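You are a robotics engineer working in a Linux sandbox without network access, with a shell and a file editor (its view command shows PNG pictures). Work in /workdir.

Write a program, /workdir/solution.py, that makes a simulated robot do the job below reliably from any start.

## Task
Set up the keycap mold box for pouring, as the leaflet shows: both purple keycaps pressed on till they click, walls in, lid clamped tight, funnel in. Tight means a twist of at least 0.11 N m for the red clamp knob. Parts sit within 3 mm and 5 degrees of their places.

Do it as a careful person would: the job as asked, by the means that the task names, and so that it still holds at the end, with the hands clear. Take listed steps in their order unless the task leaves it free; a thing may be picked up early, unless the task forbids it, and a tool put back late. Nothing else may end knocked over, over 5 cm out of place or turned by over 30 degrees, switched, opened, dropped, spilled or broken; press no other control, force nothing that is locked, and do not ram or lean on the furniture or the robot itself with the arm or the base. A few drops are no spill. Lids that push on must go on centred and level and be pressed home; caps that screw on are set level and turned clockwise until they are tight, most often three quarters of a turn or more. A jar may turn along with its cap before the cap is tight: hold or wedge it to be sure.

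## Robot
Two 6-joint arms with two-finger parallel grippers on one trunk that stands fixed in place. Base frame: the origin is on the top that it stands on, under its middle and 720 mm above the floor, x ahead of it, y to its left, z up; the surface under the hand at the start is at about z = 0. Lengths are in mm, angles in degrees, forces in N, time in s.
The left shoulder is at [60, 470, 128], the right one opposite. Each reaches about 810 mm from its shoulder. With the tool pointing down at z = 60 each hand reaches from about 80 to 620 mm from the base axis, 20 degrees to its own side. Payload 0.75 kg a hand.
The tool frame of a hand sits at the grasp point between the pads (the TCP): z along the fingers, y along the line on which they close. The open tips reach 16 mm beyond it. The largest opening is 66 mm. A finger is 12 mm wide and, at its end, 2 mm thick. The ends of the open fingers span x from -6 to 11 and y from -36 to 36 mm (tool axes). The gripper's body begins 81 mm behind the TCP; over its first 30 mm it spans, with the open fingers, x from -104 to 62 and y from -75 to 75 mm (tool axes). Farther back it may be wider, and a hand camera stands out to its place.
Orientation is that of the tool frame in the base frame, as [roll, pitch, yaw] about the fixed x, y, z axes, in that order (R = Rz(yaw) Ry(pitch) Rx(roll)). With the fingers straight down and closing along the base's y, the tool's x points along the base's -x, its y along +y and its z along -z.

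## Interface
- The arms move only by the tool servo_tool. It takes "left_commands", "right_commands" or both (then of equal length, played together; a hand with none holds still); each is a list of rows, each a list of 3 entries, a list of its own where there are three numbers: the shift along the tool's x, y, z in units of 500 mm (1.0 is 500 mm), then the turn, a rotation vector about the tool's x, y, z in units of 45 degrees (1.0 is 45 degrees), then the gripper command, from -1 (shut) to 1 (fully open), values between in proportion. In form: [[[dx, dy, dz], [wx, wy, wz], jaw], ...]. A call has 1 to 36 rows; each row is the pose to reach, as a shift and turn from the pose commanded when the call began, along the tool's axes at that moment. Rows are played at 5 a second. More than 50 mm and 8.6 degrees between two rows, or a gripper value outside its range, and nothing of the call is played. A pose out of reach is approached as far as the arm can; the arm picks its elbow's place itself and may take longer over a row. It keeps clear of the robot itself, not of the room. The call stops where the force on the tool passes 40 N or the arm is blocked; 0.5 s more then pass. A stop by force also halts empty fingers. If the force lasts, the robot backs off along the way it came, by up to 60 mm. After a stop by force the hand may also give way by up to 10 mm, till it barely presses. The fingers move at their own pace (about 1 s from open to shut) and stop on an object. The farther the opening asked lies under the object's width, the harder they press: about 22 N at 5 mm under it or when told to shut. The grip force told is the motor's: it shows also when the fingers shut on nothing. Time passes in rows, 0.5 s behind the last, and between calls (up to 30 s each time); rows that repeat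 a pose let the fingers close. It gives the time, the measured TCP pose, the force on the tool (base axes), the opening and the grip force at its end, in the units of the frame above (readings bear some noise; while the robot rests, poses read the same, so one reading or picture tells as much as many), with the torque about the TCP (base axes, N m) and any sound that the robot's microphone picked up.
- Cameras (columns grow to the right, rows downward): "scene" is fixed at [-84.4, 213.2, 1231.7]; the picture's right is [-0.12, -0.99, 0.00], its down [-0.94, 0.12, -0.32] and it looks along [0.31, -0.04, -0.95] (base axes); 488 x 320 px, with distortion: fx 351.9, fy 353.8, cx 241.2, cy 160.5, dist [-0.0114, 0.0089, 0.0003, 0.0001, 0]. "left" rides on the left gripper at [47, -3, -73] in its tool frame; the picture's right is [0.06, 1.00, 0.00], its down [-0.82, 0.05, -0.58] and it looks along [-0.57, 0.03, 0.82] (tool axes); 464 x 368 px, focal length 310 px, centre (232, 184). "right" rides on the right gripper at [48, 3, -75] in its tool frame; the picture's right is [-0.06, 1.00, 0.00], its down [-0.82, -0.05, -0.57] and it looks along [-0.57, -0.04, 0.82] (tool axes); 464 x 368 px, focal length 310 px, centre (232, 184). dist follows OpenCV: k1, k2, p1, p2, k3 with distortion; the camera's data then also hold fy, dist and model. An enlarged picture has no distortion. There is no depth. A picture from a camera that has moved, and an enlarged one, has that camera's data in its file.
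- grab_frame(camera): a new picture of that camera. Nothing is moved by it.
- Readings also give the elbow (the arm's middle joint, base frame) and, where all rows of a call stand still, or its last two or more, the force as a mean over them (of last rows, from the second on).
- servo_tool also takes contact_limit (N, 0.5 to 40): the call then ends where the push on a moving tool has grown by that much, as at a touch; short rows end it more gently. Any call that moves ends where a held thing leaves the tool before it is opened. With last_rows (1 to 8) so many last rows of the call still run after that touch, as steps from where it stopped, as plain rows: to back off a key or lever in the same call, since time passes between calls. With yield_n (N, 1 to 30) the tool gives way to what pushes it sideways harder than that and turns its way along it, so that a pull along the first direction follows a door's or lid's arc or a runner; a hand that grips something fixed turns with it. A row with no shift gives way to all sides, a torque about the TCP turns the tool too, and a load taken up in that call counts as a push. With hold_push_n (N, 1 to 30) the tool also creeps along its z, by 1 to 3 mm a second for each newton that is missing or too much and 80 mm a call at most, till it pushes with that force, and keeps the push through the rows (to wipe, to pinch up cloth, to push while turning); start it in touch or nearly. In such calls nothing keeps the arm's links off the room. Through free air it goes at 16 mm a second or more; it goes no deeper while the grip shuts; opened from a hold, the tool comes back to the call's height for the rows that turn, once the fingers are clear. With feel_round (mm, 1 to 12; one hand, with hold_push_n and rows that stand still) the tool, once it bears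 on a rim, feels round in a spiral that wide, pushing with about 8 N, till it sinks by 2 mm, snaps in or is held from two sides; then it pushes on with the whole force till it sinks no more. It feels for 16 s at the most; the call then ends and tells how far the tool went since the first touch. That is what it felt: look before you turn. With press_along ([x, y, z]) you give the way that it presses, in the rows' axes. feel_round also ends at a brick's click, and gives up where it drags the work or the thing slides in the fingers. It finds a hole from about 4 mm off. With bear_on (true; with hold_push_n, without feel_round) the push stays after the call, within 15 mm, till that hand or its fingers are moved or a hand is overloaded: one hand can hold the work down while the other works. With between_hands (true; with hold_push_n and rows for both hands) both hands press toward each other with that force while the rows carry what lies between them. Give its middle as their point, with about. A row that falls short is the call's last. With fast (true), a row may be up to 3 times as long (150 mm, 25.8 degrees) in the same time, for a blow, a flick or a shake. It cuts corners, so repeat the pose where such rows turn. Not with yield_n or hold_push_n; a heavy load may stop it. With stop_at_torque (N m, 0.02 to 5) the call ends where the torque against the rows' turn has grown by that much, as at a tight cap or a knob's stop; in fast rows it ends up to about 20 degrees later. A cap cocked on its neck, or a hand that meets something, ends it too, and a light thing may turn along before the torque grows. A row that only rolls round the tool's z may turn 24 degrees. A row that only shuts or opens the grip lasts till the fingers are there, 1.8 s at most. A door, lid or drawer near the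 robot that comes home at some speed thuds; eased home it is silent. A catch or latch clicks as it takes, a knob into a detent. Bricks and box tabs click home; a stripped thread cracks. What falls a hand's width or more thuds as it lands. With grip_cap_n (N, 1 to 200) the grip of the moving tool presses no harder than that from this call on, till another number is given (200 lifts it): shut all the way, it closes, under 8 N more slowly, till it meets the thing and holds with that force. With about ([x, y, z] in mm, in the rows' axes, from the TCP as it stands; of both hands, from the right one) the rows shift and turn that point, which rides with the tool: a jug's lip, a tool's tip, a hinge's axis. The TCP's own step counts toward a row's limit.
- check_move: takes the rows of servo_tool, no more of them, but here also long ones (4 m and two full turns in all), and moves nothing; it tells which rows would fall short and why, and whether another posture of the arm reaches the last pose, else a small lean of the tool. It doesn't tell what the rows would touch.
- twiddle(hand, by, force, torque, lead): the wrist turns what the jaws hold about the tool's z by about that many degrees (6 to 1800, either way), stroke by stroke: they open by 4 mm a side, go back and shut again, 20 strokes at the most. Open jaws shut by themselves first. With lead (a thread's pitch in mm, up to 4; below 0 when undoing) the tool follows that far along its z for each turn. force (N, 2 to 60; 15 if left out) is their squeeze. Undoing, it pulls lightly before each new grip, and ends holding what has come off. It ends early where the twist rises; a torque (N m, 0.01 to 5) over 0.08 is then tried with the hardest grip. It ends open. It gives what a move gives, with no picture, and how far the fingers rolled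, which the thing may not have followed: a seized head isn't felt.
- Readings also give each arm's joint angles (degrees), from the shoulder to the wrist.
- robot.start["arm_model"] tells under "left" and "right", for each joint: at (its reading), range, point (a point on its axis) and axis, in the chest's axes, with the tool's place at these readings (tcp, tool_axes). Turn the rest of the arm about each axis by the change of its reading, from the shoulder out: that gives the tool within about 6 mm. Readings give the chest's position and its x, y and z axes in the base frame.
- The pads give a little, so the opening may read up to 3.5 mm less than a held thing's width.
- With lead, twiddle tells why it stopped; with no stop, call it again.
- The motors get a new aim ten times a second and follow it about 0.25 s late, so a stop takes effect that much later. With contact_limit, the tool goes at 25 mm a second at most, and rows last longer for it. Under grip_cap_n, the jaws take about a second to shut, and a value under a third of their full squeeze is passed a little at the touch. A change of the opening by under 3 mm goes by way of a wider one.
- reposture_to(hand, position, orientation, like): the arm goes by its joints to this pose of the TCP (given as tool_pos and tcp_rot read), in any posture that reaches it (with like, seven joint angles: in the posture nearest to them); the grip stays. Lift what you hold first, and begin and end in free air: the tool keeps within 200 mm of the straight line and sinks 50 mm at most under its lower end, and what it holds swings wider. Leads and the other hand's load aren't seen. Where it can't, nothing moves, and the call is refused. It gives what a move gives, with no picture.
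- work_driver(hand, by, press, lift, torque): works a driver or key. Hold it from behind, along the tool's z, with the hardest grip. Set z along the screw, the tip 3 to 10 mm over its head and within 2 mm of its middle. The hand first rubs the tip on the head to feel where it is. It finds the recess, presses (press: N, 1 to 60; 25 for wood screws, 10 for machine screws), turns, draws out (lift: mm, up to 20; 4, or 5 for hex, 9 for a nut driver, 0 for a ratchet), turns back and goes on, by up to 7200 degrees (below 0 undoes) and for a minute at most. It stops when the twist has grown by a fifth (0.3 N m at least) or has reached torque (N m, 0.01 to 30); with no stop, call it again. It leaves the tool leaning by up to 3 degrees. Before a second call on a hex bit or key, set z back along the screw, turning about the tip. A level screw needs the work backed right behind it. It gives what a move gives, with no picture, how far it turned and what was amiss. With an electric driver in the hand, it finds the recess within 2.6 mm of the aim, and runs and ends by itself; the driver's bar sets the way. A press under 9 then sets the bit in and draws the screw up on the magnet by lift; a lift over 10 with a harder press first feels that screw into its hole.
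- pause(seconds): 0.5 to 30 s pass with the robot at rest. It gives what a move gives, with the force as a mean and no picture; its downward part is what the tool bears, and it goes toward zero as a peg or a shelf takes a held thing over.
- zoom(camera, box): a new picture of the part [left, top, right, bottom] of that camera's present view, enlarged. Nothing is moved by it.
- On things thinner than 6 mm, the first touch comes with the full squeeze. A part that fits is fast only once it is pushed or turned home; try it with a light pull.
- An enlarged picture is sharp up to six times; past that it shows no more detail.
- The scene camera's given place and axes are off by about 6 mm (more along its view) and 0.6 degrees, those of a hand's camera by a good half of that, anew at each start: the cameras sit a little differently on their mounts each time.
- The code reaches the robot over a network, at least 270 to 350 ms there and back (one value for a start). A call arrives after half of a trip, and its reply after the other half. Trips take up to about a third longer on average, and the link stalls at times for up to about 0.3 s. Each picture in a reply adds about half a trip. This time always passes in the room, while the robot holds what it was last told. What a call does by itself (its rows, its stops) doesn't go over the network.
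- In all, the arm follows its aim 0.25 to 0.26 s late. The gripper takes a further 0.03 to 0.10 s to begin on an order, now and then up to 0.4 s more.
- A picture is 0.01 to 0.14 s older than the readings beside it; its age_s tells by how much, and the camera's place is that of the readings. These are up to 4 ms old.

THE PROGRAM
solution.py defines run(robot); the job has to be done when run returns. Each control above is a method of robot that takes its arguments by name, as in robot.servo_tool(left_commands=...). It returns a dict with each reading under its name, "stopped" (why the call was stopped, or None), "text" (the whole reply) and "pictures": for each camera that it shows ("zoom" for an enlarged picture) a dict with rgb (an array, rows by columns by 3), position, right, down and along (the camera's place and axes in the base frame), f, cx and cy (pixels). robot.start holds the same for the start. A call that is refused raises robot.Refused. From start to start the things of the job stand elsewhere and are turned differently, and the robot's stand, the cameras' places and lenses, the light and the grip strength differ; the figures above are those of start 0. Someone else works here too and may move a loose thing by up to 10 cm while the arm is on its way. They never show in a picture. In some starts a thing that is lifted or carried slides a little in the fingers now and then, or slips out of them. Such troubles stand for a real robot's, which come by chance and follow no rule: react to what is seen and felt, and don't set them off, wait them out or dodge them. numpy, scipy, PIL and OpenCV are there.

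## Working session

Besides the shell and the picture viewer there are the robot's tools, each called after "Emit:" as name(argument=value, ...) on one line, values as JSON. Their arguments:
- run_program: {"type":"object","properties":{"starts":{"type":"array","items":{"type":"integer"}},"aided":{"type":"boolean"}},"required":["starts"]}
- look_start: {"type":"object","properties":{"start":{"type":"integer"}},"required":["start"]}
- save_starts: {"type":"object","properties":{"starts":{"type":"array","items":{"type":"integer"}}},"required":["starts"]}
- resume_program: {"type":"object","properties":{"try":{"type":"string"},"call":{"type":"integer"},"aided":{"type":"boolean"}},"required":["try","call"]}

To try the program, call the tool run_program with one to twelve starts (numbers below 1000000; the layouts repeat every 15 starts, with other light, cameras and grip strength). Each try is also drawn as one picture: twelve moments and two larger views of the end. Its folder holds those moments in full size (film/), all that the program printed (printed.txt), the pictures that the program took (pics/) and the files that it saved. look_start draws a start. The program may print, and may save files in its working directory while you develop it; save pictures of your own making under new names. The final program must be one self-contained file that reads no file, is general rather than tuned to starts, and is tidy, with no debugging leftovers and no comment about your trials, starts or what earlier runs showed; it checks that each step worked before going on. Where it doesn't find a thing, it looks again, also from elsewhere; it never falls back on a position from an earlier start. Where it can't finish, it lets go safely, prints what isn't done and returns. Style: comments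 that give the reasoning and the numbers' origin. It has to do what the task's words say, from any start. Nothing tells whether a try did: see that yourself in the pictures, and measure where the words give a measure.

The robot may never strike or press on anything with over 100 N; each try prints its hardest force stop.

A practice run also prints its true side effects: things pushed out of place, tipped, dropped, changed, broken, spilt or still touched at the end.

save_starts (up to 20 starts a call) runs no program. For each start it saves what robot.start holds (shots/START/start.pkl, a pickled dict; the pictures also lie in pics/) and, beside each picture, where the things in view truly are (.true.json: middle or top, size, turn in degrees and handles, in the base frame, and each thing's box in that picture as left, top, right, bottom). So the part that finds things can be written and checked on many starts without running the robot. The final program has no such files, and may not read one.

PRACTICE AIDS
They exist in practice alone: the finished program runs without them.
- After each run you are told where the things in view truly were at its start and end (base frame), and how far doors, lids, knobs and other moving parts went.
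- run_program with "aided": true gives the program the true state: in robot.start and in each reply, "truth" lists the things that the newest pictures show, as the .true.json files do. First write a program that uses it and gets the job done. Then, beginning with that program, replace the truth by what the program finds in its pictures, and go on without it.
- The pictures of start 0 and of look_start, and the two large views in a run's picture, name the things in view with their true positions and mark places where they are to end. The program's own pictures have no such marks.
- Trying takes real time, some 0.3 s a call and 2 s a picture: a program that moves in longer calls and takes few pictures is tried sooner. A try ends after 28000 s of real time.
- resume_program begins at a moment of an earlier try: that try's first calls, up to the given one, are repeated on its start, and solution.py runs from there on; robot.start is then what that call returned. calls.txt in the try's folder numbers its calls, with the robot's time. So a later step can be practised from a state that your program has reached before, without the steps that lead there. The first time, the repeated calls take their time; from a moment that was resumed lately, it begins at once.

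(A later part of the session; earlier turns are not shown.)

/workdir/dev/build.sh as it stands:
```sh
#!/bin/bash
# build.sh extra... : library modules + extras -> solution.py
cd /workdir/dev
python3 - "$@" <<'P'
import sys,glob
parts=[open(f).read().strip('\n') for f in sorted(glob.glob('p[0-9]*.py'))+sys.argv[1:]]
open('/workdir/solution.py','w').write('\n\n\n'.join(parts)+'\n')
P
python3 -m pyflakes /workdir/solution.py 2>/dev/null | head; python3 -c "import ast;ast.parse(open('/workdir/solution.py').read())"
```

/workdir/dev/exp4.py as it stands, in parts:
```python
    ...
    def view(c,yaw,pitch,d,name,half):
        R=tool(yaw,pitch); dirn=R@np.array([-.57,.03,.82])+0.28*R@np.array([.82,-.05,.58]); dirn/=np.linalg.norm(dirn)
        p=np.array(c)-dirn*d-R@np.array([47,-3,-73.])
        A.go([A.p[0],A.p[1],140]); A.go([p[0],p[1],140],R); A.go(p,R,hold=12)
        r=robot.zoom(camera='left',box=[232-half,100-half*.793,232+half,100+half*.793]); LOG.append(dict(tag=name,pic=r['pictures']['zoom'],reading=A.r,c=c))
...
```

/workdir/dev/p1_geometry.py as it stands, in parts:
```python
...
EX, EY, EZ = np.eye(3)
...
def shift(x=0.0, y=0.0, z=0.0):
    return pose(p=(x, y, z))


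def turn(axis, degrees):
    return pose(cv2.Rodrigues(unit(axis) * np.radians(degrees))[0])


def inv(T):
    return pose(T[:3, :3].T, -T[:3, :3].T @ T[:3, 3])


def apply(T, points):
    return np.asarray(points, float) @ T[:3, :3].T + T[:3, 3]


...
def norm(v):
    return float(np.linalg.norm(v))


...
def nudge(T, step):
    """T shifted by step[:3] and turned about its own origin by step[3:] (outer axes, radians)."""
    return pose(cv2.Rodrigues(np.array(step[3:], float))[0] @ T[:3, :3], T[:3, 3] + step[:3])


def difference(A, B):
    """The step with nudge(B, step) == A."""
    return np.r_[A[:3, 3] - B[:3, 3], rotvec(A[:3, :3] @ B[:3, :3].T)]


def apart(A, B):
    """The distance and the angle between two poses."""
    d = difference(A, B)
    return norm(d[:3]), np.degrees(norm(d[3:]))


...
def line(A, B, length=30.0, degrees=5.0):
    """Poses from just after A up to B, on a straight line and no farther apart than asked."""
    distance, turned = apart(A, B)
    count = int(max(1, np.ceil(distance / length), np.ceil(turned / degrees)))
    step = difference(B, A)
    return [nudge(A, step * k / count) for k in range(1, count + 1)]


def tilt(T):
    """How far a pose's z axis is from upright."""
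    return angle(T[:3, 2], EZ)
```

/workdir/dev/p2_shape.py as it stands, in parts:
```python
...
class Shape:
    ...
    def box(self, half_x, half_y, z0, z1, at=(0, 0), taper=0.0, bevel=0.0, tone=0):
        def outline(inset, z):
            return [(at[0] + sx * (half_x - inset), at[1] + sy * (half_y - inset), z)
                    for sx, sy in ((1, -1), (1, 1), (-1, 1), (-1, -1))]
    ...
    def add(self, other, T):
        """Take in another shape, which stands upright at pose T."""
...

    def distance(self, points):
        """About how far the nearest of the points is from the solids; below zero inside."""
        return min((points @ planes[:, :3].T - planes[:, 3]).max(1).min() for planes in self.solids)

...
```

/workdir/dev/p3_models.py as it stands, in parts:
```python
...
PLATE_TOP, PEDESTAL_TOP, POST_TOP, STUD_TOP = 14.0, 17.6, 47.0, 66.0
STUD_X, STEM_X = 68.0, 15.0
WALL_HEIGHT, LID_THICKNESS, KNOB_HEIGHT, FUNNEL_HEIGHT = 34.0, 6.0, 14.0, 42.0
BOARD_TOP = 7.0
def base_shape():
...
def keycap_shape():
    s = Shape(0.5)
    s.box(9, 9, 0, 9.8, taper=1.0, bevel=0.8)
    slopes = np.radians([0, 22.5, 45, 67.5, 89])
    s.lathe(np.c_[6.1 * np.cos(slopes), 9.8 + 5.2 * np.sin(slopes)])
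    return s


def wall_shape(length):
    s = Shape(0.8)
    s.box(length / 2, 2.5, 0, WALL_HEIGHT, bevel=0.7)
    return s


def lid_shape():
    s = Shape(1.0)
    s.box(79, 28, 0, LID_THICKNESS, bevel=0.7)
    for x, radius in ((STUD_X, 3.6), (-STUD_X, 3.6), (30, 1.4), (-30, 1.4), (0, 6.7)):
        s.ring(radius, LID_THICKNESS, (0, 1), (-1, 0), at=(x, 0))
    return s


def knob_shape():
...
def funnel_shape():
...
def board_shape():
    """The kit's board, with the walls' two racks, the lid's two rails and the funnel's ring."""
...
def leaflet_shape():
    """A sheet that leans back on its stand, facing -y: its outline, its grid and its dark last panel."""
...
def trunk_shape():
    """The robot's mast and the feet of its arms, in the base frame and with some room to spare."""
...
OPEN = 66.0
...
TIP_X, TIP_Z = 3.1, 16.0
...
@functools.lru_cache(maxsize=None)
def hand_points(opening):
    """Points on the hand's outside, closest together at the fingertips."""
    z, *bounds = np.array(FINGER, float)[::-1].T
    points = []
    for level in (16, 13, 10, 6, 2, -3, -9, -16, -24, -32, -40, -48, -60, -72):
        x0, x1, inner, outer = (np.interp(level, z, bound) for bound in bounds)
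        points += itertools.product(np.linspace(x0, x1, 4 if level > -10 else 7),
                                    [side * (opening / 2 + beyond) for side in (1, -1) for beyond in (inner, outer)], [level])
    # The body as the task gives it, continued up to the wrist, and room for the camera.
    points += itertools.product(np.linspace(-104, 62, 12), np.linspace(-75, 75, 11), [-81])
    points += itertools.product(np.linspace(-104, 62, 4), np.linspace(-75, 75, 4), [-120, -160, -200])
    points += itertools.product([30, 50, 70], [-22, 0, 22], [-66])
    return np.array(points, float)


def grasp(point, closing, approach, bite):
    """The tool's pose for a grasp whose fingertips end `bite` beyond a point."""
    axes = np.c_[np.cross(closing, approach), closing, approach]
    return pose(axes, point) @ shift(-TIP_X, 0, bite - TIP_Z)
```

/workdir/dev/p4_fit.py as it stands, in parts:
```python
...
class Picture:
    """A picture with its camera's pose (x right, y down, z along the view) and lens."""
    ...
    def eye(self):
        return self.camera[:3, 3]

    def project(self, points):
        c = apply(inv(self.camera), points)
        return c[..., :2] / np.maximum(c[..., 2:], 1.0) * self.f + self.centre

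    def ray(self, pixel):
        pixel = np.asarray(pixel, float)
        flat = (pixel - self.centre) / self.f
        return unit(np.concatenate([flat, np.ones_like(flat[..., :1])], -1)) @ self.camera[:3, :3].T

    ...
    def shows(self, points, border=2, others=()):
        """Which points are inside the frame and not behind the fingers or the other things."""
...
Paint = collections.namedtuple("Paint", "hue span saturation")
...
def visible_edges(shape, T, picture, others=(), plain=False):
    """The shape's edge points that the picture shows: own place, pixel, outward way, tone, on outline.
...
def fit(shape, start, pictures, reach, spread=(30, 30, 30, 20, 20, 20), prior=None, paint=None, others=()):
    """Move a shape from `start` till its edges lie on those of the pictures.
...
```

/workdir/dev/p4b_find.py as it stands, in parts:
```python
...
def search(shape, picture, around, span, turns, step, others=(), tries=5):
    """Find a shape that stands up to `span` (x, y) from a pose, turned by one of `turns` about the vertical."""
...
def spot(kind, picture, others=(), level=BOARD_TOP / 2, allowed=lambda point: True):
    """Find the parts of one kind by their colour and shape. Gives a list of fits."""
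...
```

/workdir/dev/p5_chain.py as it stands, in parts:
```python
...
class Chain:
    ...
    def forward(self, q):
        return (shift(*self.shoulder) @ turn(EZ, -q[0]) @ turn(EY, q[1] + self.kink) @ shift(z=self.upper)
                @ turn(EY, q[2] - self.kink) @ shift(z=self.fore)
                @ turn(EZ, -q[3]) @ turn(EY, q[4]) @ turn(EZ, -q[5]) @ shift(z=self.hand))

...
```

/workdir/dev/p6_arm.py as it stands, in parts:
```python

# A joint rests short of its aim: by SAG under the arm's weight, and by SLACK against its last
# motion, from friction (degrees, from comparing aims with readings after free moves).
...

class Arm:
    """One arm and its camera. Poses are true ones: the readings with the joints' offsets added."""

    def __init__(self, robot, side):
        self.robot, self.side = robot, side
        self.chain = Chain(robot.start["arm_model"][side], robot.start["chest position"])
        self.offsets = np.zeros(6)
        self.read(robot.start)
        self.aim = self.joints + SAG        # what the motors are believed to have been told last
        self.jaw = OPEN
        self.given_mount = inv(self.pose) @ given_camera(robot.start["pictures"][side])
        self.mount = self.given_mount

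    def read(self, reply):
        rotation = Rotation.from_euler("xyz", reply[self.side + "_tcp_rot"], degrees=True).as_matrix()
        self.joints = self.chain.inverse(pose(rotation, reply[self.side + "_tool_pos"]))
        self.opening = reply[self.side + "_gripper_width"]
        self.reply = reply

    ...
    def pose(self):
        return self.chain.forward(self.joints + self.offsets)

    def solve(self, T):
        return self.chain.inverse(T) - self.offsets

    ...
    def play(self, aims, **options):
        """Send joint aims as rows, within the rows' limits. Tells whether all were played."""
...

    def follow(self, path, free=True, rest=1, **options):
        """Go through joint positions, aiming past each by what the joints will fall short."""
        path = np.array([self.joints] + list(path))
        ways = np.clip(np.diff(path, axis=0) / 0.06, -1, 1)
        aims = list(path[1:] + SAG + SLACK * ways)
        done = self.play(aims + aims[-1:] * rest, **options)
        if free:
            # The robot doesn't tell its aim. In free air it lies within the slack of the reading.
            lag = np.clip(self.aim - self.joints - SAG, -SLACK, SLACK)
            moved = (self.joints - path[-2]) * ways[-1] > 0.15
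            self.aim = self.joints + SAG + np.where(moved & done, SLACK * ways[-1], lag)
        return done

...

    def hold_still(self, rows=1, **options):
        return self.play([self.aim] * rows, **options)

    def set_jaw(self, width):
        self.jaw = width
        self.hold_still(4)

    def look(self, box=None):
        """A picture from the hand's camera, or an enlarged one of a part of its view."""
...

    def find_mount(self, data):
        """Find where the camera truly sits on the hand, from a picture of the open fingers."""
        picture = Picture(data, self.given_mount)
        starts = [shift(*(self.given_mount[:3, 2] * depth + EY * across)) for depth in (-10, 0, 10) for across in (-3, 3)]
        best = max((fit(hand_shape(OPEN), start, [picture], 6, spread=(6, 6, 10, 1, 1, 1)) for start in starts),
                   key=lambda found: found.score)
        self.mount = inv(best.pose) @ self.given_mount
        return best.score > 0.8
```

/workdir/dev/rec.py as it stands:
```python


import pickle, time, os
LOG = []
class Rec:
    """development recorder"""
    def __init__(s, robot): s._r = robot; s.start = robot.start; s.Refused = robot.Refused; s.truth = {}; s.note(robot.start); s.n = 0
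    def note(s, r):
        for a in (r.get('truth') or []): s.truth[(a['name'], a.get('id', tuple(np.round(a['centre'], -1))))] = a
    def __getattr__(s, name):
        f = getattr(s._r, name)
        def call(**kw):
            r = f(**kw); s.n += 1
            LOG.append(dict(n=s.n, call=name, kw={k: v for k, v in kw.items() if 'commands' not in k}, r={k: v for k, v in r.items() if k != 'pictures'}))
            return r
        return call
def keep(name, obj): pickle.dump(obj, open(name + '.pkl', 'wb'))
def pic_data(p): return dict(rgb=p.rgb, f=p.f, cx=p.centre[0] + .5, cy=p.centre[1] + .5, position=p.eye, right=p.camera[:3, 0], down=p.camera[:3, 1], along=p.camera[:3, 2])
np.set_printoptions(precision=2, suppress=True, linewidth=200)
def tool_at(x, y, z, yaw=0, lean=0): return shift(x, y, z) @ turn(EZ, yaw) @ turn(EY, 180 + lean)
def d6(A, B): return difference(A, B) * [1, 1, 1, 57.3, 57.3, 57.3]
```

```bash
cd /workdir; python3 - <<'E'
s=open('dev/p6_arm.py').read()
a=s.index('# A joint rests short'); b=s.index('class Arm:')
s=s[:a]+'''# A joint rests short of its aim: by its sag under the arm's weight, and by its slack against its
# last motion, from friction. Degrees, from comparing aims with readings after free moves; the
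# shoulder's figures hold at 400 mm of reach and grow with it.
SAG = np.array([0.0, -0.95, -0.42, 0.0, 0.0, 0.05])
SLACK = np.array([0.18, 0.66, 0.42, 0.18, 0.24, 0.2])


'''+s[b:]
s=s.replace("self.aim = self.joints + SAG        # what","self.aim = self.joints + self.lag(self.joints)      # what").replace("self.aim = self.joints + SAG\n","self.aim = self.joints + self.lag(self.joints)\n")
a=s.index('    def follow('); b=s.index('    def hold_still')
s=s[:a]+'''    def lag(self, q, way=0):
        """How far past q to aim for the joints to come to q, moving this way (each from -1 to 1)."""
        reach = self.chain.upper * np.sin(np.radians(q[1] + self.chain.kink)) + self.chain.fore * np.sin(np.radians(q[1] + q[2]))
        return (SAG + SLACK * way) * np.array([1, max(reach, 200) / 400, 1, 1, 1, 1])

    def follow(self, path, rest=1):
        """Go through joint positions in free air, aiming past each by what the joints fall short."""
        ways = np.clip(np.diff([self.joints] + list(path), axis=0) / 0.2, -1, 1)
        aims = [q + self.lag(q, way) for q, way in zip(path, ways)]
        done = self.play(aims + aims[-1:] * rest)
        # The robot doesn't tell its aim, but in free air that lies within the slack of the reading.
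        self.aim = np.clip(self.aim, *(self.joints + self.lag(self.joints, way) for way in (-1, 1)))
        return done

    def move(self, T, step=30.0):
        """Go straight to a pose in free air, `step` mm a row."""
        return self.follow([self.solve(P) for P in line(self.pose, T, step)])

    def approach(self, T, back):
        """Come to a pose exactly, from `back` (a vector) before it.

        Friction makes small reversals unpredictable, so every joint comes from one side, in ever
        shorter steps, and each step is corrected by what the one before fell short.
        """
        goal = self.solve(T)
        lead = self.solve(shift(*back) @ T) - goal
        side = np.where(np.abs(lead) > SLACK, np.sign(lead), np.where(self.joints > goal, 1, -1))
        lead = side * np.maximum(np.abs(lead), 3 * SLACK)
        self.move(self.chain.forward(goal + lead + self.offsets))
        bias = self.lag(goal, -side)
        for share in (0.55, 0.27, 0.1, 0.0):
            if not self.play([goal + share * lead + bias] * 2):
                return False
            bias = bias + 0.8 * (goal + share * lead - self.joints)
        self.goal = T
        return True

    def go_on(self, T, step=2.0, rest=1, **options):
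        """Go on from the last exact goal to another, with the same allowance for the joints' lag.

        Where something is in the way, the arm presses on it with about 1.5 N for each mm.
        """
        bias = self.aim - self.solve(self.goal)
        aims = [self.solve(P) + bias for P in line(self.goal, T, step)]
        done = self.play(aims + aims[-1:] * rest, **options)
        self.goal = T if done else self.pose
        return done

'''+s[b:]
s=s.replace("        self.jaw = OPEN\n","        self.goal = self.pose               # where that aim was meant to bring the tool\n        self.jaw = OPEN\n")
s=s.replace("for way in (-1, 1)))\n","for way in (-1, 1)))\n        self.goal = self.pose\n")
s=s.replace('''    def find_mount(''','''    def look_at(self, points, margin=20):
        """A picture enlarged so far that these points just fill it, four times at the most."""
        pixels = np.clip(self.frame.project(apply(inv(self.pose @ self.mount), points)), 0, self.frame.size)
        low, high = pixels.min(0) - margin, pixels.max(0) + margin
        half = self.frame.size * np.clip(np.max((high - low) / self.frame.size), 0.25, 1) / 2
        middle = np.clip((low + high) / 2, half, self.frame.size - half)
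        return self.look(np.r_[middle - half, middle + half] if half[0] < 0.45 * self.frame.size[0] else None)

    def find_mount(''').replace("        self.mount = self.given_mount\n","        self.mount = self.given_mount\n        self.frame = Picture(robot.start[\"pictures\"][side], np.eye(4))\n")
open('dev/p6_arm.py','w').write(s)

s=open('dev/p3_models.py').read()
a=s.index('    # The body as the task gives it')
b=s.index('def grasp(')
s=s[:a]+'''    return np.array(points, float)


# The gripper's body as the task gives it, continued up to the wrist, and room for the camera.
BODY_POINTS = np.array([*itertools.product(np.linspace(-104, 62, 12), np.linspace(-75, 75, 11), [-81]),
                        *itertools.product(np.linspace(-104, 62, 6), np.linspace(-75, 75, 6), [-111]),
                        *itertools.product(np.linspace(-60, 60, 4), np.linspace(-60, 60, 4), [-160, -220]),
                        *itertools.product([35, 60], [-15, 15], [-68])], float)
'''
s=s.replace("def hand_points(opening):\n    \"\"\"Points on the hand's outside, closest together at the fingertips.\"\"\"","def finger_points(opening):\n    \"\"\"Points on the fingers' outside, closest together at the tips.\"\"\"")
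open('dev/p3_models.py','w').write(s)

s=open('dev/p2_shape.py').read()
a=s.index('    def distance(');b=s.index('    def outline(')
s=s[:a]+'''    def distance(self, points, far=40.0):
        """About how far the nearest of the points is from the solids, up to `far`; below zero inside."""
        corners = self.corners
        points = points[np.all((points > corners.min(0) - far) & (points < corners.max(0) + far), axis=1)]
        if not len(points):
            return far
        return min(far, *((points @ planes[:, :3].T - planes[:, 3]).max(1).min() for planes in self.solids))

'''+s[b:]
open('dev/p2_shape.py','w').write(s)
E
cat > dev/p4a_kinds.py <<'E'
Rest = collections.namedtuple("Rest", "attitude yaws")      # a way to lie, and the turns that look different
Grasp = collections.namedtuple("Grasp", "pose width cost")  # the tool's pose in the part's frame


def grasps(point, width, bites, leans, best_lean=0, closing=EY, approach=-EZ):
    """Grasps whose fingertips end a bite beyond a point. A lean below zero lowers the camera's side."""
    found = []
    for lean, bite in itertools.product(leans, bites):
        along = apply(turn(closing, lean), approach)
        tool = pose(np.c_[np.cross(closing, along), closing, along], point) @ shift(-TIP_X, 0, bite - TIP_Z)
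        found.append(Grasp(tool, width, (abs(lean - best_lean) / 15) ** 1.5 + 0.6 * (bites[0] - bite)))
    return found


class Kind:
    """A kind of part: how it looks, may lie and may be held, and where it goes on the base.

    `twins` are the turns that leave it the same. `entry` is how far above its place it first
    meets what it goes into.
    """

    def __init__(self, name, shape, paint, rests, twins, holds, places, entry):
        self.name, self.shape, self.paint, self.places, self.entry = name, shape, paint, places, entry
        self.rests = [Rest(attitude, range(0, period, 15)) for attitude, period in rests]
        self.twins = [turn(EZ, 360 * k / twins) for k in range(twins)]
        self.round = twins > 4
        self.grasps = holds
        corners = shape.corners
        self.middle = (corners.min(0) + corners.max(0)) / 2
        self.radius = np.linalg.norm(corners - self.middle, axis=1).max()


UPRIGHT = np.eye(4)
LEANS = (-36, -24, -12, 0, 12, 24, 36)
LID_LEVEL = PLATE_TOP + WALL_HEIGHT
LID_TOP = LID_LEVEL + LID_THICKNESS

KEYCAP = Kind("keycap", keycap_shape(), Paint(272, 18, 0.22), [(UPRIGHT, 90)], 4,
              grasps((0, 0, 5), 17.5, (2.5, 1, -0.5), LEANS),
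              [shift(x, 0, PEDESTAL_TOP) for x in (STEM_X, -STEM_X)], 4)
LONG_WALL = Kind("long wall", wall_shape(81), Paint(163, 16, 0.22), [(UPRIGHT, 180)], 2,
                 grasps((0, 0, 25), 5, (3,), LEANS, -12),
                 [shift(0, y, PLATE_TOP) for y in (24, -24)], POST_TOP - PLATE_TOP)
SHORT_WALL = Kind("short wall", wall_shape(41), Paint(22, 5.5, 0.58), [(UPRIGHT, 180)], 2,
                  grasps((0, 0, 25), 5, (3, 1), LEANS, -12),
                  [shift(x, 0, PLATE_TOP) @ turn(EZ, 90) for x in (44, -44)], POST_TOP - PLATE_TOP)
LID = Kind("lid", lid_shape(), None, [(UPRIGHT, 180)], 2,
           grasps((0, 0, 3), 56, (2, 0.5, -1), LEANS),
           [shift(z=LID_LEVEL)], STUD_TOP - LID_LEVEL)
KNOB = Kind("knob", knob_shape(), Paint(2, 7, 0.38), [(UPRIGHT, 1)], 24,
            grasps((-2, 0, 7), 25.5, (3, 1), (0,)),
            [shift(x, 0, LID_TOP) for x in (STUD_X, -STUD_X)], STUD_TOP - LID_TOP)
FUNNEL = Kind("funnel", funnel_shape(), Paint(44, 7, 0.58), [(UPRIGHT, 1), (turn(EX, 63), 360)], 24,
              grasps((0, 0, 36.5), 42, (4,), LEANS),
              [shift(z=LID_TOP - 11)], 11)
KINDS = [KEYCAP, LONG_WALL, SHORT_WALL, LID, KNOB, FUNNEL]      # in the leaflet's order
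E
cat > dev/p7_bench.py <<'E'
# ======================================================================================
# The bench: what stands where, and moving the arms clear of it
# ======================================================================================

WORK_AREA = np.array([[-20, -420], [600, 640]])     # the table top between the arms, as far as they reach
CLEAR_HEIGHT = 90.0                                 # above the studs and above everything that lies about


class Trouble(Exception):
    """A step went wrong; the text says how."""


class Thing:
    def __init__(self, shape, T, kind=None, score=1.0):
        self.shape, self.pose, self.kind, self.score = shape, T, kind, score

    @property
    def solid(self):
        return self.shape, self.pose

    @property
    def middle(self):
        return apply(self.pose, self.kind.middle if self.kind else (0, 0, 20))

    @property
    def corners(self):
        return apply(self.pose, self.shape.corners)


def in_work_area(point):
    return bool(np.all((point[:2] > WORK_AREA[0]) & (point[:2] < WORK_AREA[1])))


def scene_picture(robot):
    """The scene camera's view of the work area, put together from tiles enlarged three times."""
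    whole = robot.grab_frame(camera="scene")["pictures"]["scene"]
    coarse = Picture(whole)
    outline = coarse.project([(x, y, z) for x in WORK_AREA[:, 0] for y in WORK_AREA[:, 1] for z in (0, 100)]
                             + [(520, 500, 270)])
    low, high = np.clip([outline.min(0), outline.max(0)], 0, coarse.size - 1).astype(int)
    tile, size = coarse.size / 3, tuple(int(n) for n in 3 * (high - low))
    centre = 3 * (np.array([whole["cx"], whole["cy"]]) - low)
    plain = cv2.resize(coarse.rgb[low[1]:high[1], low[0]:high[0]], size).astype(np.float32)
    canvas = plain.copy()
    counts = np.ceil((high - low) / tile - 0.05).astype(int)
    for corner in itertools.product(*(np.linspace(low[a], max(high[a] - tile[a], low[a]), counts[a]) for a in (0, 1))):
        corner = np.minimum(corner, coarse.size - tile)
        part = robot.zoom(camera="scene", box=np.r_[corner, corner + tile].tolist())["pictures"]["zoom"]
        ratio = 3 * whole["f"] / part["f"]
        warp = np.c_[ratio * np.eye(2), centre - 0.5 - ratio * (np.array([part["cx"], part["cy"]]) - 0.5)]
        image = cv2.warpAffine(part["rgb"][:, :, :3], warp, size, flags=cv2.INTER_CUBIC, borderMode=cv2.BORDER_REPLICATE)
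        covered = cv2.dilate(cv2.warpAffine(np.ones(part["rgb"].shape[:2], np.uint8), warp, size), np.ones((7, 7))) > 0
        # Each tile has its own exposure; the plain picture gives a common one.
        canvas[covered] = image[covered] * np.median((plain[covered].sum(1) + 1) / (image[covered].sum(1) + 1.0))
    return Picture(dict(whole, rgb=np.clip(canvas, 0, 255).astype(np.uint8), f=3 * whole["f"], cx=centre[0], cy=centre[1]))


class Bench:
    def __init__(self, robot):
        self.robot = robot
        self.arms = [Arm(robot, side) for side in ("left", "right")]
        self.trunk = Thing(trunk_shape(), np.eye(4))
        self.leaflet = self.board = self.mold = None        # the mold is the base with all that is on it
        self.loose = []

    # ---------------------------------------------------------------- room to move

    def things(self, without=None):
        return [thing for thing in [self.trunk, self.leaflet, self.board, self.mold] + self.loose
                if thing is not None and thing is not without]

    def clearance(self, T, opening, without=None, load=None):
        """How far (up to 40 mm) the hand at a pose, with points that it carries, is from everything."""
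        near = apply(T, finger_points(round(opening)))
        if load is not None:
            near = np.vstack([near, apply(T, load)])
        body = apply(T, BODY_POINTS)
        gap = min(near[:, 2].min(), body[:, 2].min() - 2, 40)
        for thing in self.things(without):
            back = inv(thing.pose)
            # The body's points are 15 mm apart, and the leaflet's place is known only roughly.
            spare = 15 if thing is self.leaflet else 0
            gap = min(gap, thing.shape.distance(apply(back, near), 40 + spare) - spare,
                      thing.shape.distance(apply(back, body), 46 + spare) - 6 - spare)
        return gap

    def height(self, thing):
        """How far a thing seems to float above the table or the board."""
        corners = thing.corners
        points = np.vstack([corners] + [a + (corners - a) * share for a in corners[:8] for share in np.linspace(0.1, 0.9, 9)])
        on_board = np.all(np.abs(apply(inv(self.board.pose), points)[:, :2]) < (300, 110), axis=1)
        return (points[:, 2] - BOARD_TOP * on_board).min()

    def travel(self, arm, T, load=None, without=None):
        """Bring the hand to a pose above the things, lifting the arm on the way as far as it needs."""
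        start, goal = arm.joints, arm.solve(T)
        count = int(np.ceil(max(np.abs(goal - start).max() / 7, apart(arm.pose, T)[0] / 36, 1)))
        best = None
        for lift in (0, 4, 8, 14, 22, 32):
            raised = np.array([0, -lift, 0, 0, lift * (max(start[4], goal[4]) + lift < 120), 0])
            steps = int(np.ceil(lift / 4))
            path = [*np.linspace(start, start + raised, steps + 1), *np.linspace(start + raised, goal + raised, count + 1)[1:],
                    *np.linspace(goal + raised, goal, steps + 1)[1:]]
            poses = [arm.chain.forward(q + arm.offsets) for q in path]
            gaps = [min(self.clearance(P, arm.jaw, without, load), P[2, 3] - 60) for P in poses]
            margin = min(gaps) - min(gaps[0] - 2, gaps[-1] - 2, 20)
            if best is None or margin > best[0]:
                best = margin, path
            if margin > 0:
                break
        if not arm.follow(best[1][1:]) or apart(arm.pose, T)[0] > 25:
            raise Trouble(f"the {arm.side} arm didn't get where it was sent")

    def park(self, arm):
        """Draw the arm in over its own side, out of the other's way and of the scene camera's view."""
        out = np.sign(arm.chain.shoulder[1])
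        self.travel(arm, shift(*arm.chain.shoulder[:2], 300) @ turn(EZ, 55 * out) @ shift(x=190) @ turn(EY, 180))

    def use(self, arm):
        """Make room for an arm by parking the other."""
        for other in self.arms:
            if other is not arm and abs(other.pose[1, 3]) < 500:
                self.park(other)

    def viewpoints(self, arm, target, distance):
        """Poses, clear of everything, in which the hand's camera has a point just above the fingertips."""
        sight = arm.mount[:3, :3] @ arm.frame.ray((arm.frame.centre[0], 95))
        poses = []
        for yaw, (pitch, roll) in itertools.product(range(0, 360, 30), ((0, 0), (-22, 12), (-22, -12), (18, 0), (-35, 0))):
            T = turn(EZ, yaw) @ turn(EY, 180 + pitch) @ turn(EX, roll)
            T = shift(*(target - apply(T, arm.mount[:3, 3] + distance * sight))) @ T
            if arm.room(T) > 2 and T[2, 3] > CLEAR_HEIGHT + TIP_Z and self.clearance(T, OPEN) > 25:
                poses.append(T)
        return poses

    # ---------------------------------------------------------------- finding things

    def survey(self):
        """Find what the scene camera shows. Its place is only roughly known, so all is 20 mm off at worst."""
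        for arm in self.arms:
            self.park(arm)
        picture = scene_picture(self.robot)
        facing = turn(EZ, -90)      # the leaflet and the board stand so that the robot can read them
        if self.leaflet is None:
            self.leaflet = self.seek(leaflet_shape(), picture, shift(520, 450, 0) @ facing, (130, 230), range(-24, 25, 3), 8)
            self.board = self.seek(board_shape(), picture, shift(290, 100, 0) @ facing, (130, 230), range(-18, 19, 2), 8)
            self.mold = self.seek(base_shape(), picture, shift(240, 80, 5), (220, 280), range(0, 180, 6), 6)
            lid = self.seek(LID.shape, picture, self.board.pose @ shift(203, 40, 15), (110, 110), range(-90, 90, 5), 6)
            self.loose.append(Thing(LID.shape, lid.pose, LID, lid.score))
        for kind in KINDS:
            if kind.paint:
                self.notice(kind, picture)
        return picture

    @staticmethod
    def seek(shape, picture, *where):
        found = search(shape, picture, *where)
        return Thing(shape, found.pose, score=found.score)

    def notice(self, kind, picture, least=0.12):
        """Enter the loose parts of one kind that a picture shows, and return them."""
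        def allowed(point):
            # The leaflet has pictures of the parts, and parts on the mold are not loose.
            return in_work_area(point) and picture.shows(point, -1e4, [self.leaflet.solid])[0]

        seen = []
        for found in spot(kind, picture, [self.board.solid, self.mold.solid], allowed=allowed):
            thing = Thing(kind.shape, found.pose, kind, found.score)
            if found.score > least:
                self.loose = [old for old in self.loose if old in seen or old.kind is not kind
                              or norm(old.middle - thing.middle) > 28] + [thing]
                seen.append(thing)
        return seen

    def locate(self, thing, picture, span, others=()):
        """Fit the mold or the lid anew in a hand's picture, searching up to `span` mm round its place."""
        found = fit(thing.shape, thing.pose, [picture], 6, spread=(8, 8, 8, 3, 3, 3), others=others)
        for reach, turns, step in ((30, range(-12, 13, 4), 3), (130, range(-90, 90, 5), 5)):
            if found.score < 0.62 and reach <= span:
                other = search(thing.shape, picture, thing.pose, (reach, reach), turns, step, others)
                found = max(found, other, key=lambda one: one.score)
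        return found

    def calibrate(self, arm):
        """Find the offsets of an arm's joints from pictures of one thing, taken in very different postures."""
        self.use(arm)
        lid = [thing for thing in self.loose if thing.kind is LID]
        for distance, thing in itertools.product((215, 290), [self.mold] + lid):
            poses = self.viewpoints(arm, thing.middle, distance)
            if len(poses) >= 10:
                break
        joints = np.array([arm.solve(T) for T in poses]) * [1, 1, 1, 2, 2, 0.5]
        chosen = [int(np.argmin(np.abs(joints[:, 3]) + np.abs(joints[:, 5])))]
        while len(chosen) < min(6, len(poses)):
            chosen.append(int(np.argmax(np.linalg.norm(joints[:, None] - joints[chosen], axis=2).min(1))))
        views = []
        for index in chosen[:1] + sorted(chosen[1:], key=lambda i: joints[i, 5]):
            self.travel(arm, poses[index])
            picture = arm.look_at(thing.corners, 70 if len(views) < 2 else 12)
            found = self.locate(thing, picture, 130)
            if found.score > 0.55:
                # No picture is trusted to better than 0.3 mm and 0.2 degrees.
                spread = np.linalg.inv(found.weight) + np.diag(np.r_[[0.3] * 3, np.radians([0.2] * 3)] ** 2)
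                views.append((arm.joints, inv(arm.pose) @ found.pose, np.linalg.cholesky(np.linalg.inv(spread)).T))
                thing.pose = found.pose
                misfit = self.solve_offsets(arm, thing, views)
                note("view", arm.side, round(found.score, 2), round(misfit, 2), arm.offsets, thing.pose[:3, 3], tilt(thing.pose))
        return len(views) >= 4 and misfit < 2.0

    def solve_offsets(self, arm, thing, views):
        """The offsets with which all views show the thing at one place, resting on table or board."""
        usual = np.array([0.5, 0.6, 0.6, 1.0, 1.0, 3.0])      # degrees, from the task's 2 to 6 at the fingers
        guess = thing.pose
        level = self.height(thing) - (8 if thing.kind is LID else -1.4)
        level = guess[2, 3] - level

        def misses(x):
            T = nudge(guess, x[6:])
            parts = [root @ difference(arm.chain.forward(q + x[:6]) @ seen, T) for q, seen, root in views]
            return np.concatenate(parts + [x[:6] / usual, [(T[2, 3] - level) / 0.7]])

        result = least_squares(misses, np.r_[arm.offsets, np.zeros(6)], x_scale=[1] * 9 + [0.01] * 3)
        arm.offsets, thing.pose = result.x[:6], nudge(guess, result.x[6:])
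        return float(np.sqrt(np.mean(result.fun ** 2)))
E
cat > dev/p8_job.py <<'E'
# ======================================================================================
# Picking and placing
# ======================================================================================

Plan = collections.namedtuple("Plan", "cost arm grasp pick opening")


def above(T, low):
    """T raised so far that `low`, the height of its lowest point, clears everything."""
    return shift(z=max(CLEAR_HEIGHT - low, 25)) @ T


def drawn_back(T):
    """The tool drawn back along its fingers till their tips clear everything."""
    return T @ shift(z=-np.clip((CLEAR_HEIGHT + TIP_Z - T[2, 3]) / max(-T[2, 2], 0.6), 50, 110))


class Job(Bench):
    def strain(self, arm, poses):
        """What it costs an arm to take these poses: nothing with joints to spare, no end out of reach."""
        room = min(arm.room(T) for T in poses)
        return np.inf if room < 0 else max(12 - room, 0) / 6 + abs(arm.solve(poses[0])[5]) / 300

    def pick_options(self, arm, thing, grasp):
        """The cheapest way for an arm to take a thing in one grasp: cost, tool pose, opening."""
        best = np.inf, None, None
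        sunk = shift(z=-np.clip(self.height(thing), -4, 4) * (thing.kind is not LID))
        for twin in thing.kind.twins:
            T = thing.pose @ twin @ grasp.pose
            lean = 180 - tilt(T)
            if lean > 56 or abs(T[2, 1]) > 0.55:
                continue
            cost = self.strain(arm, [T, drawn_back(T), shift(z=60) @ T]) + abs(T[2, 1]) * 6
            cost += np.abs(arm.solve(T) - arm.joints)[3:].max() / 200
            for spare in (7, 4):
                if cost < best[0]:
                    opening = min(grasp.width + 2 * spare, OPEN)
                    gap = min(self.clearance(sunk @ T @ shift(z=-back), opening, thing) for back in (0, 8, 30, 80))
                    side_gap = min(self.clearance(sunk @ shift(z=4) @ T, opening, thing), 6)
                    total = cost + (7 - spare) / 2 + (6 - side_gap) / 2
                    if gap > 1.2 and total < best[0]:
                        best = total, T, opening
        return best

    def place_options(self, arm, kind, held, width, targets, entry):
        """The cheapest way to bring a held part (its pose in the tool's frame) to a target: cost, part's pose."""
        best = np.inf, None
        for target, twin in itertools.product(targets, kind.twins):
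            T = target @ twin @ inv(held)
            high = above(T, target[2, 3])
            cost = self.strain(arm, [T, high, shift(z=entry + 25) @ T])
            if cost < best[0]:
                gap = min(self.clearance(T, width + 4), self.clearance(high, width + 4))
                cost += max(4 - self.clearance(shift(z=3) @ T, width + 4), 0) / 2
                if gap > 0.4 and cost < best[0]:
                    best = cost, target @ twin
        return best

    def plan(self, thing, targets, arms):
        """The best arm and grasp that take a thing straight to one of the targets, or None."""
        best = None
        for arm, grasp in itertools.product(arms, sorted(thing.kind.grasps, key=lambda grasp: grasp.cost)):
            if best is None or grasp.cost < best.cost:
                cost, T, opening = self.pick_options(arm, thing, grasp)
                if cost < np.inf:
                    cost += grasp.cost + self.place_options(arm, thing.kind, inv(grasp.pose), grasp.width, targets, thing.kind.entry)[0]
                if cost < (best.cost if best else np.inf):
                    best = Plan(cost, arm, grasp, T, opening)
        return best

    def look_again(self, arm, thing, close):
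        """Find a thing anew with a hand's camera. Returns it, or None if it isn't near its place."""
        kind = thing.kind
        picture = arm.look_at(thing.corners, 30) if close else arm.look()
        if kind is LID:
            found = self.locate(thing, picture, 30 if close else 130)
            thing.pose = found.pose
            show(picture, [thing.solid], f"lid {found.score:.2f}")
            return thing if found.score > 0.55 else None
        self.loose.remove(thing)
        seen = self.notice(kind, picture, 0.3)
        show(picture, [one.solid for one in seen] + [self.board.solid], f"{kind.name} {[round(one.score, 2) for one in seen]}")
        seen = [one for one in seen if norm(one.middle - thing.middle) < 30]
        return min(seen, key=lambda one: norm(one.middle - thing.middle), default=None)

    def pick(self, thing, targets):
        """Take a thing up so that it can go to one of the targets. Returns the arm and the part in its frame."""
        kind = thing.kind
        plan = self.plan(thing, targets, self.arms)
        for _ in range(3):
            if plan is None:
                raise Trouble(f"no grasp takes the {kind.name} there")
            arm = plan.arm
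            self.use(arm)
            arm.jaw = OPEN
            self.travel(arm, drawn_back(plan.pick))
            thing = self.look_again(arm, thing, False)
            if thing is None:
                raise Trouble(f"the {kind.name} isn't where it was")
            old, plan = plan, self.plan(thing, targets, self.arms)
            if plan and plan.arm is arm and apart(plan.pick, old.pick)[1] < 25:
                break
        arm.jaw = plan.opening
        arm.move(drawn_back(plan.pick))
        arm.move(plan.pick @ shift(z=-32))
        arm.hold_still(2)
        relative = inv(thing.pose) @ plan.pick
        thing = self.look_again(arm, thing, True)
        if thing is None:
            raise Trouble(f"the {kind.name} isn't where it was")
        T = min((thing.pose @ twin @ plan.grasp.pose for twin in kind.twins), key=lambda T: apart(T, plan.pick)[1])
        note("pick", kind.name, arm.side, round(plan.cost, 1), "tilt", round(tilt(thing.pose), 1), "height", round(self.height(thing), 1), d6(T, plan.pick))
        arm.approach(T, -22 * T[:3, 2])
        note("at", d6(arm.pose, T))
        held = Thing(kind.shape, inv(arm.pose) @ thing.pose, kind)
        arm.set_jaw(0)
        arm.hold_still(2)
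        note("grip", arm.opening, arm.reply[arm.side + "_grip_force"], d6(arm.pose, T))
        self.loose.remove(thing)
        arm.move(shift(z=14) @ T, 5)
        arm.move(shift(z=60) @ T, 15)
        return arm, held, plan
E
cat >> dev/rec.py <<'E'
NOTES = []
ROBOT = []
def note(*a):
    with open('notes.txt', 'a') as f: print(ROBOT[0].n if ROBOT else '', *[round(x, 2) if isinstance(x, float) else x for x in a], file=f)
SHOWN = []
def show(picture, items, text=''):
    k = len(SHOWN); SHOWN.append(1); im = cv2.resize(picture.rgb, None, fx=1.5, fy=1.5, interpolation=cv2.INTER_CUBIC)
    for j, (shape, T) in enumerate(items):
        pl, px, ac, to, rim = visible_edges(shape, T, picture, [it for i, it in enumerate(items) if i != j])
        for p in px[::2]: cv2.circle(im, tuple(np.round(((p + 0.5) * 1.5 - 0.5) * 16).astype(int)), 13, [(0, 255, 0), (255, 255, 0), (255, 0, 255), (0, 255, 255)][j % 4], -1, cv2.LINE_AA, 4)
    cv2.putText(im, f'{k} {text}', (4, im.shape[0] - 8), 0, .6, (255, 255, 255), 2)
    cv2.imwrite(f'v{k:03d}.jpg', im[:, :, ::-1]); note(f'v{k:03d}', text)
    keep(f'v{k:03d}', dict(pic=pic_data(picture), items=[T for s, T in items], tool=picture.blockers[0][1] if picture.blockers else None, opening=2 * abs(picture.blockers[0][0].edges[0, 1]) if picture.blockers else None, text=text))
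E
cat > dev/exp8.py <<'E'
def run(robot):
    robot = Rec(robot); ROBOT.append(robot)
    try: work(robot)
    finally: keep('log', LOG)
def work(robot):
    J = Job(robot)
    for A in J.arms: A.find_mount(robot.start['pictures'][A.side])
    P = J.survey(); show(P, [t.solid for t in J.things()[1:]], 'scene')
    before = J.mold.pose.copy()
    note('cal', J.calibrate(J.arms[0]))
    d = (J.mold.pose - before)[:2, 3]
    for t in [J.leaflet, J.board] + J.loose: t.pose = shift(*d) @ t.pose
    J.arms = J.arms[:1]
    for kind in KINDS:
        for place in kind.places[:1 if kind is KNOB else 2]:
            things = sorted([t for t in J.loose if t.kind is kind], key=lambda t: -t.score)
            try: arm, held, plan = J.pick(things[0], [J.mold.pose @ place])
            except Trouble as e: note(e); continue
            def inhand(pic):
                T = arm.pose @ held.pose
                f = fit(kind.shape, T, [pic], 3, spread=(3, 3, 3, 3, 3, 3), paint=kind.paint)
                note('inhand', round(f.score, 2), f.count, d6(inv(arm.pose) @ f.pose, held.pose), 'open', arm.opening); held.pose = inv(arm.pose) @ f.pose
            pic = arm.look_at(apply(arm.pose, held.corners)); inhand(pic); show(pic, [(kind.shape, arm.pose @ held.pose)], 'held')
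            cost, target = J.place_options(arm, kind, held.pose, plan.grasp.width, [J.mold.pose @ place], kind.entry)
            if target is None: note('no place'); return
            place2 = inv(J.mold.pose) @ target
            J.travel(arm, above(target @ inv(held.pose), target[2, 3]), held.corners)
            for it in range(3):
                pic = arm.look(); hs = (kind.shape, arm.pose @ held.pose)
                f = J.locate(J.mold, pic, 30, [hs]); note('mold', round(f.score, 2), f.count, d6(f.pose, J.mold.pose)); J.mold.pose = f.pose
                if it: inhand(pic); note('miss', d6(inv(J.mold.pose) @ arm.pose @ held.pose, shift(z=kind.entry + 4) @ place2)); show(pic, [J.mold.solid, (kind.shape, arm.pose @ held.pose)], 'hover')
                T = J.mold.pose @ shift(z=kind.entry + 4) @ place2 @ inv(held.pose)
                if it < 2: arm.approach(T, 18 * J.mold.pose[:3, 2]); note('approach', d6(arm.pose, T))
            rel = lambda: d6(inv(J.mold.pose) @ arm.pose @ held.pose, place2)
            for h in ([kind.entry - 1, kind.entry - 4, kind.entry - 8] + ([kind.entry - 12, kind.entry - 16] if kind is KEYCAP else [5, -4] if kind is not KNOB else [])):
                arm.go_on(J.mold.pose @ shift(z=h) @ place2 @ inv(held.pose), step=2); note('down', h, rel(), arm.reply['left_wrist_force'], arm.opening, [v for k, v in arm.reply.items() if 'sound' in k or 'hear' in k])
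                if rel()[2] - h > 6 and kind is not KEYCAP: break
            pic = arm.look(); show(pic, [J.mold.solid, (kind.shape, arm.pose @ held.pose)], 'down')
            if kind is KNOB:
                r = robot.twiddle(hand='left', by=1500, torque=0.2, lead=1.0); arm.read(r); note(r['text'][:200], r['text'][-300:], rel())
            arm.go_on(shift(z=-1) @ arm.pose); arm.set_jaw(plan.grasp.width + 8); arm.move(shift(z=45) @ arm.pose, 10); arm.set_jaw(OPEN)
            pic = arm.look(); f = J.locate(J.mold, pic, 30, [(kind.shape, J.mold.pose @ place)]); note('mold', round(f.score, 2), d6(f.pose, J.mold.pose)); J.mold.pose = f.pose
            g = fit(kind.shape, f.pose @ place, [pic], 4, paint=kind.paint, spread=(3, 3, 6, 3, 3, 3), others=[J.mold.solid]); note('after', round(g.score, 2), d6(inv(f.pose) @ g.pose, place))
            show(pic, [J.mold.solid, (kind.shape, g.pose)], 'after')
            J.mold.shape.add(kind.shape, place)
            arm.move(shift(z=30) @ arm.pose)
E
cat > dev/sheet.py <<'E'
import sys,cv2,glob,numpy as np
run=glob.glob('/workdir/runs/'+sys.argv[1])[0]; cols=3; ims=[]
for a in sys.argv[2:]:
    if a.startswith('c'): cols=int(a[1:]); continue
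    lo,hi=(a.split('-')+[a])[:2]
    for k in range(int(lo),int(hi)+1):
        im=cv2.imread(f'{run}/v{k:03d}.jpg')
        if im is not None: ims.append(im)
w=min(696,1500//cols); h=w*368//464; ims=[cv2.resize(i,(w,h),interpolation=cv2.INTER_AREA) for i in ims]
while len(ims)%cols: ims.append(ims[0]*0)
cv2.imwrite('/workdir/pics/sheet.png',np.vstack([np.hstack(ims[i:i+cols]) for i in range(0,len(ims),cols)]))
E
dev/build.sh rec.py exp8.py
```

```text
Traceback (most recent call last):
  File "<string>", line 1, in <module>
    import ast;ast.parse(open('/workdir/solution.py').read())
               ~~~~~~~~~^^^^^^^^^^^^^^^^^^^^^^^^^^^^^^^^^^^^^
IndentationError: unindent does not match any outer indentation level
```

Emit:
run_program(starts=[1], aided=true)

```text
start 1: the program crashed; ended at 0 s after 0 calls; force stops 0; side effects: none; picture: runs/013_start1/film.png
truly, at the start (base frame, mm): mold box base middle [243.0, 150.0, 40.0], turned 82.0 degrees; long mold wall middle [332.0, 374.0, 24.0], turned -90.0 degrees; short mold wall middle [332.0, 282.0, 24.0], turned -90.0 degrees; long mold wall middle [277.0, 374.0, 24.0], turned -90.0 degrees; short mold wall middle [277.0, 282.0, 24.0], turned -90.0 degrees; white mold lid middle [312.0, -58.0, 18.0], turned -90.0 degrees; yellow pouring funnel middle [359.0, 99.0, 28.0], turned -73.0 degrees; purple master keycap middle [360.0, 344.0, 15.0], turned 130.0 degrees; red clamp knob middle [176.0, 26.0, 14.0], turned -153.0 degrees; purple master keycap middle [433.0, 190.0, 8.0], turned -163.0 degrees; red clamp knob middle [340.0, 217.0, 14.0], turned -128.0 degrees; folded purple t-shirt middle [321.0, -331.0, 31.0], turned -89.0 degrees; folded purple t-shirt middle [314.0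, -326.0, 10.0], turned -91.0 degrees; teal t-shirt middle [556.0, -339.0, 28.0]; leaflet middle [523.0, 465.0, 133.0], turned -89.0 degrees; orange t-shirt middle [308.0, 619.0, 28.0]
truly, at the end (base frame, mm): mold box base middle [243.0, 150.0, 40.0], turned 82.0 degrees; long mold wall middle [332.0, 374.0, 24.0], turned -90.0 degrees; short mold wall middle [332.0, 282.0, 24.0], turned -90.0 degrees; long mold wall middle [277.0, 374.0, 24.0], turned -90.0 degrees; short mold wall middle [277.0, 282.0, 24.0], turned -90.0 degrees; white mold lid middle [312.0, -58.0, 18.0], turned -90.0 degrees; yellow pouring funnel middle [359.0, 99.0, 28.0], turned -73.0 degrees; purple master keycap middle [360.0, 344.0, 15.0], turned 130.0 degrees; red clamp knob middle [176.0, 26.0, 14.0], turned -153.0 degrees; purple master keycap middle [433.0, 190.0, 8.0], turned -163.0 degrees; red clamp knob middle [340.0, 217.0, 14.0], turned -128.0 degrees; folded purple t-shirt middle [321.0, -331.0, 31.0], turned -89.0 degrees; folded purple t-shirt middle [314.0, -326.0, 10.0], turned -91.0 degrees; teal t-shirt middle [556.0, -339.0, 28.0]; leaflet middle [523.0, 465.0, 133.0], turned -89.0 degrees; orange t-shirt middle [308.0, 619.0, 28.0]
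Traceback (most recent call last):
  File "solution.py", line 211
    self.prism(outline(bevel, z0 + bevel), outline(bevel + taper, z1 - bevel), bevel, tone)
                                                                                           ^
IndentationError: unindent does not match any outer indentation level
```

```bash
cd /workdir; cut -c1-170 runs/013_start1/notes.txt | head -90
```

```text
cut: runs/013_start1/notes.txt: No such file or directory
```

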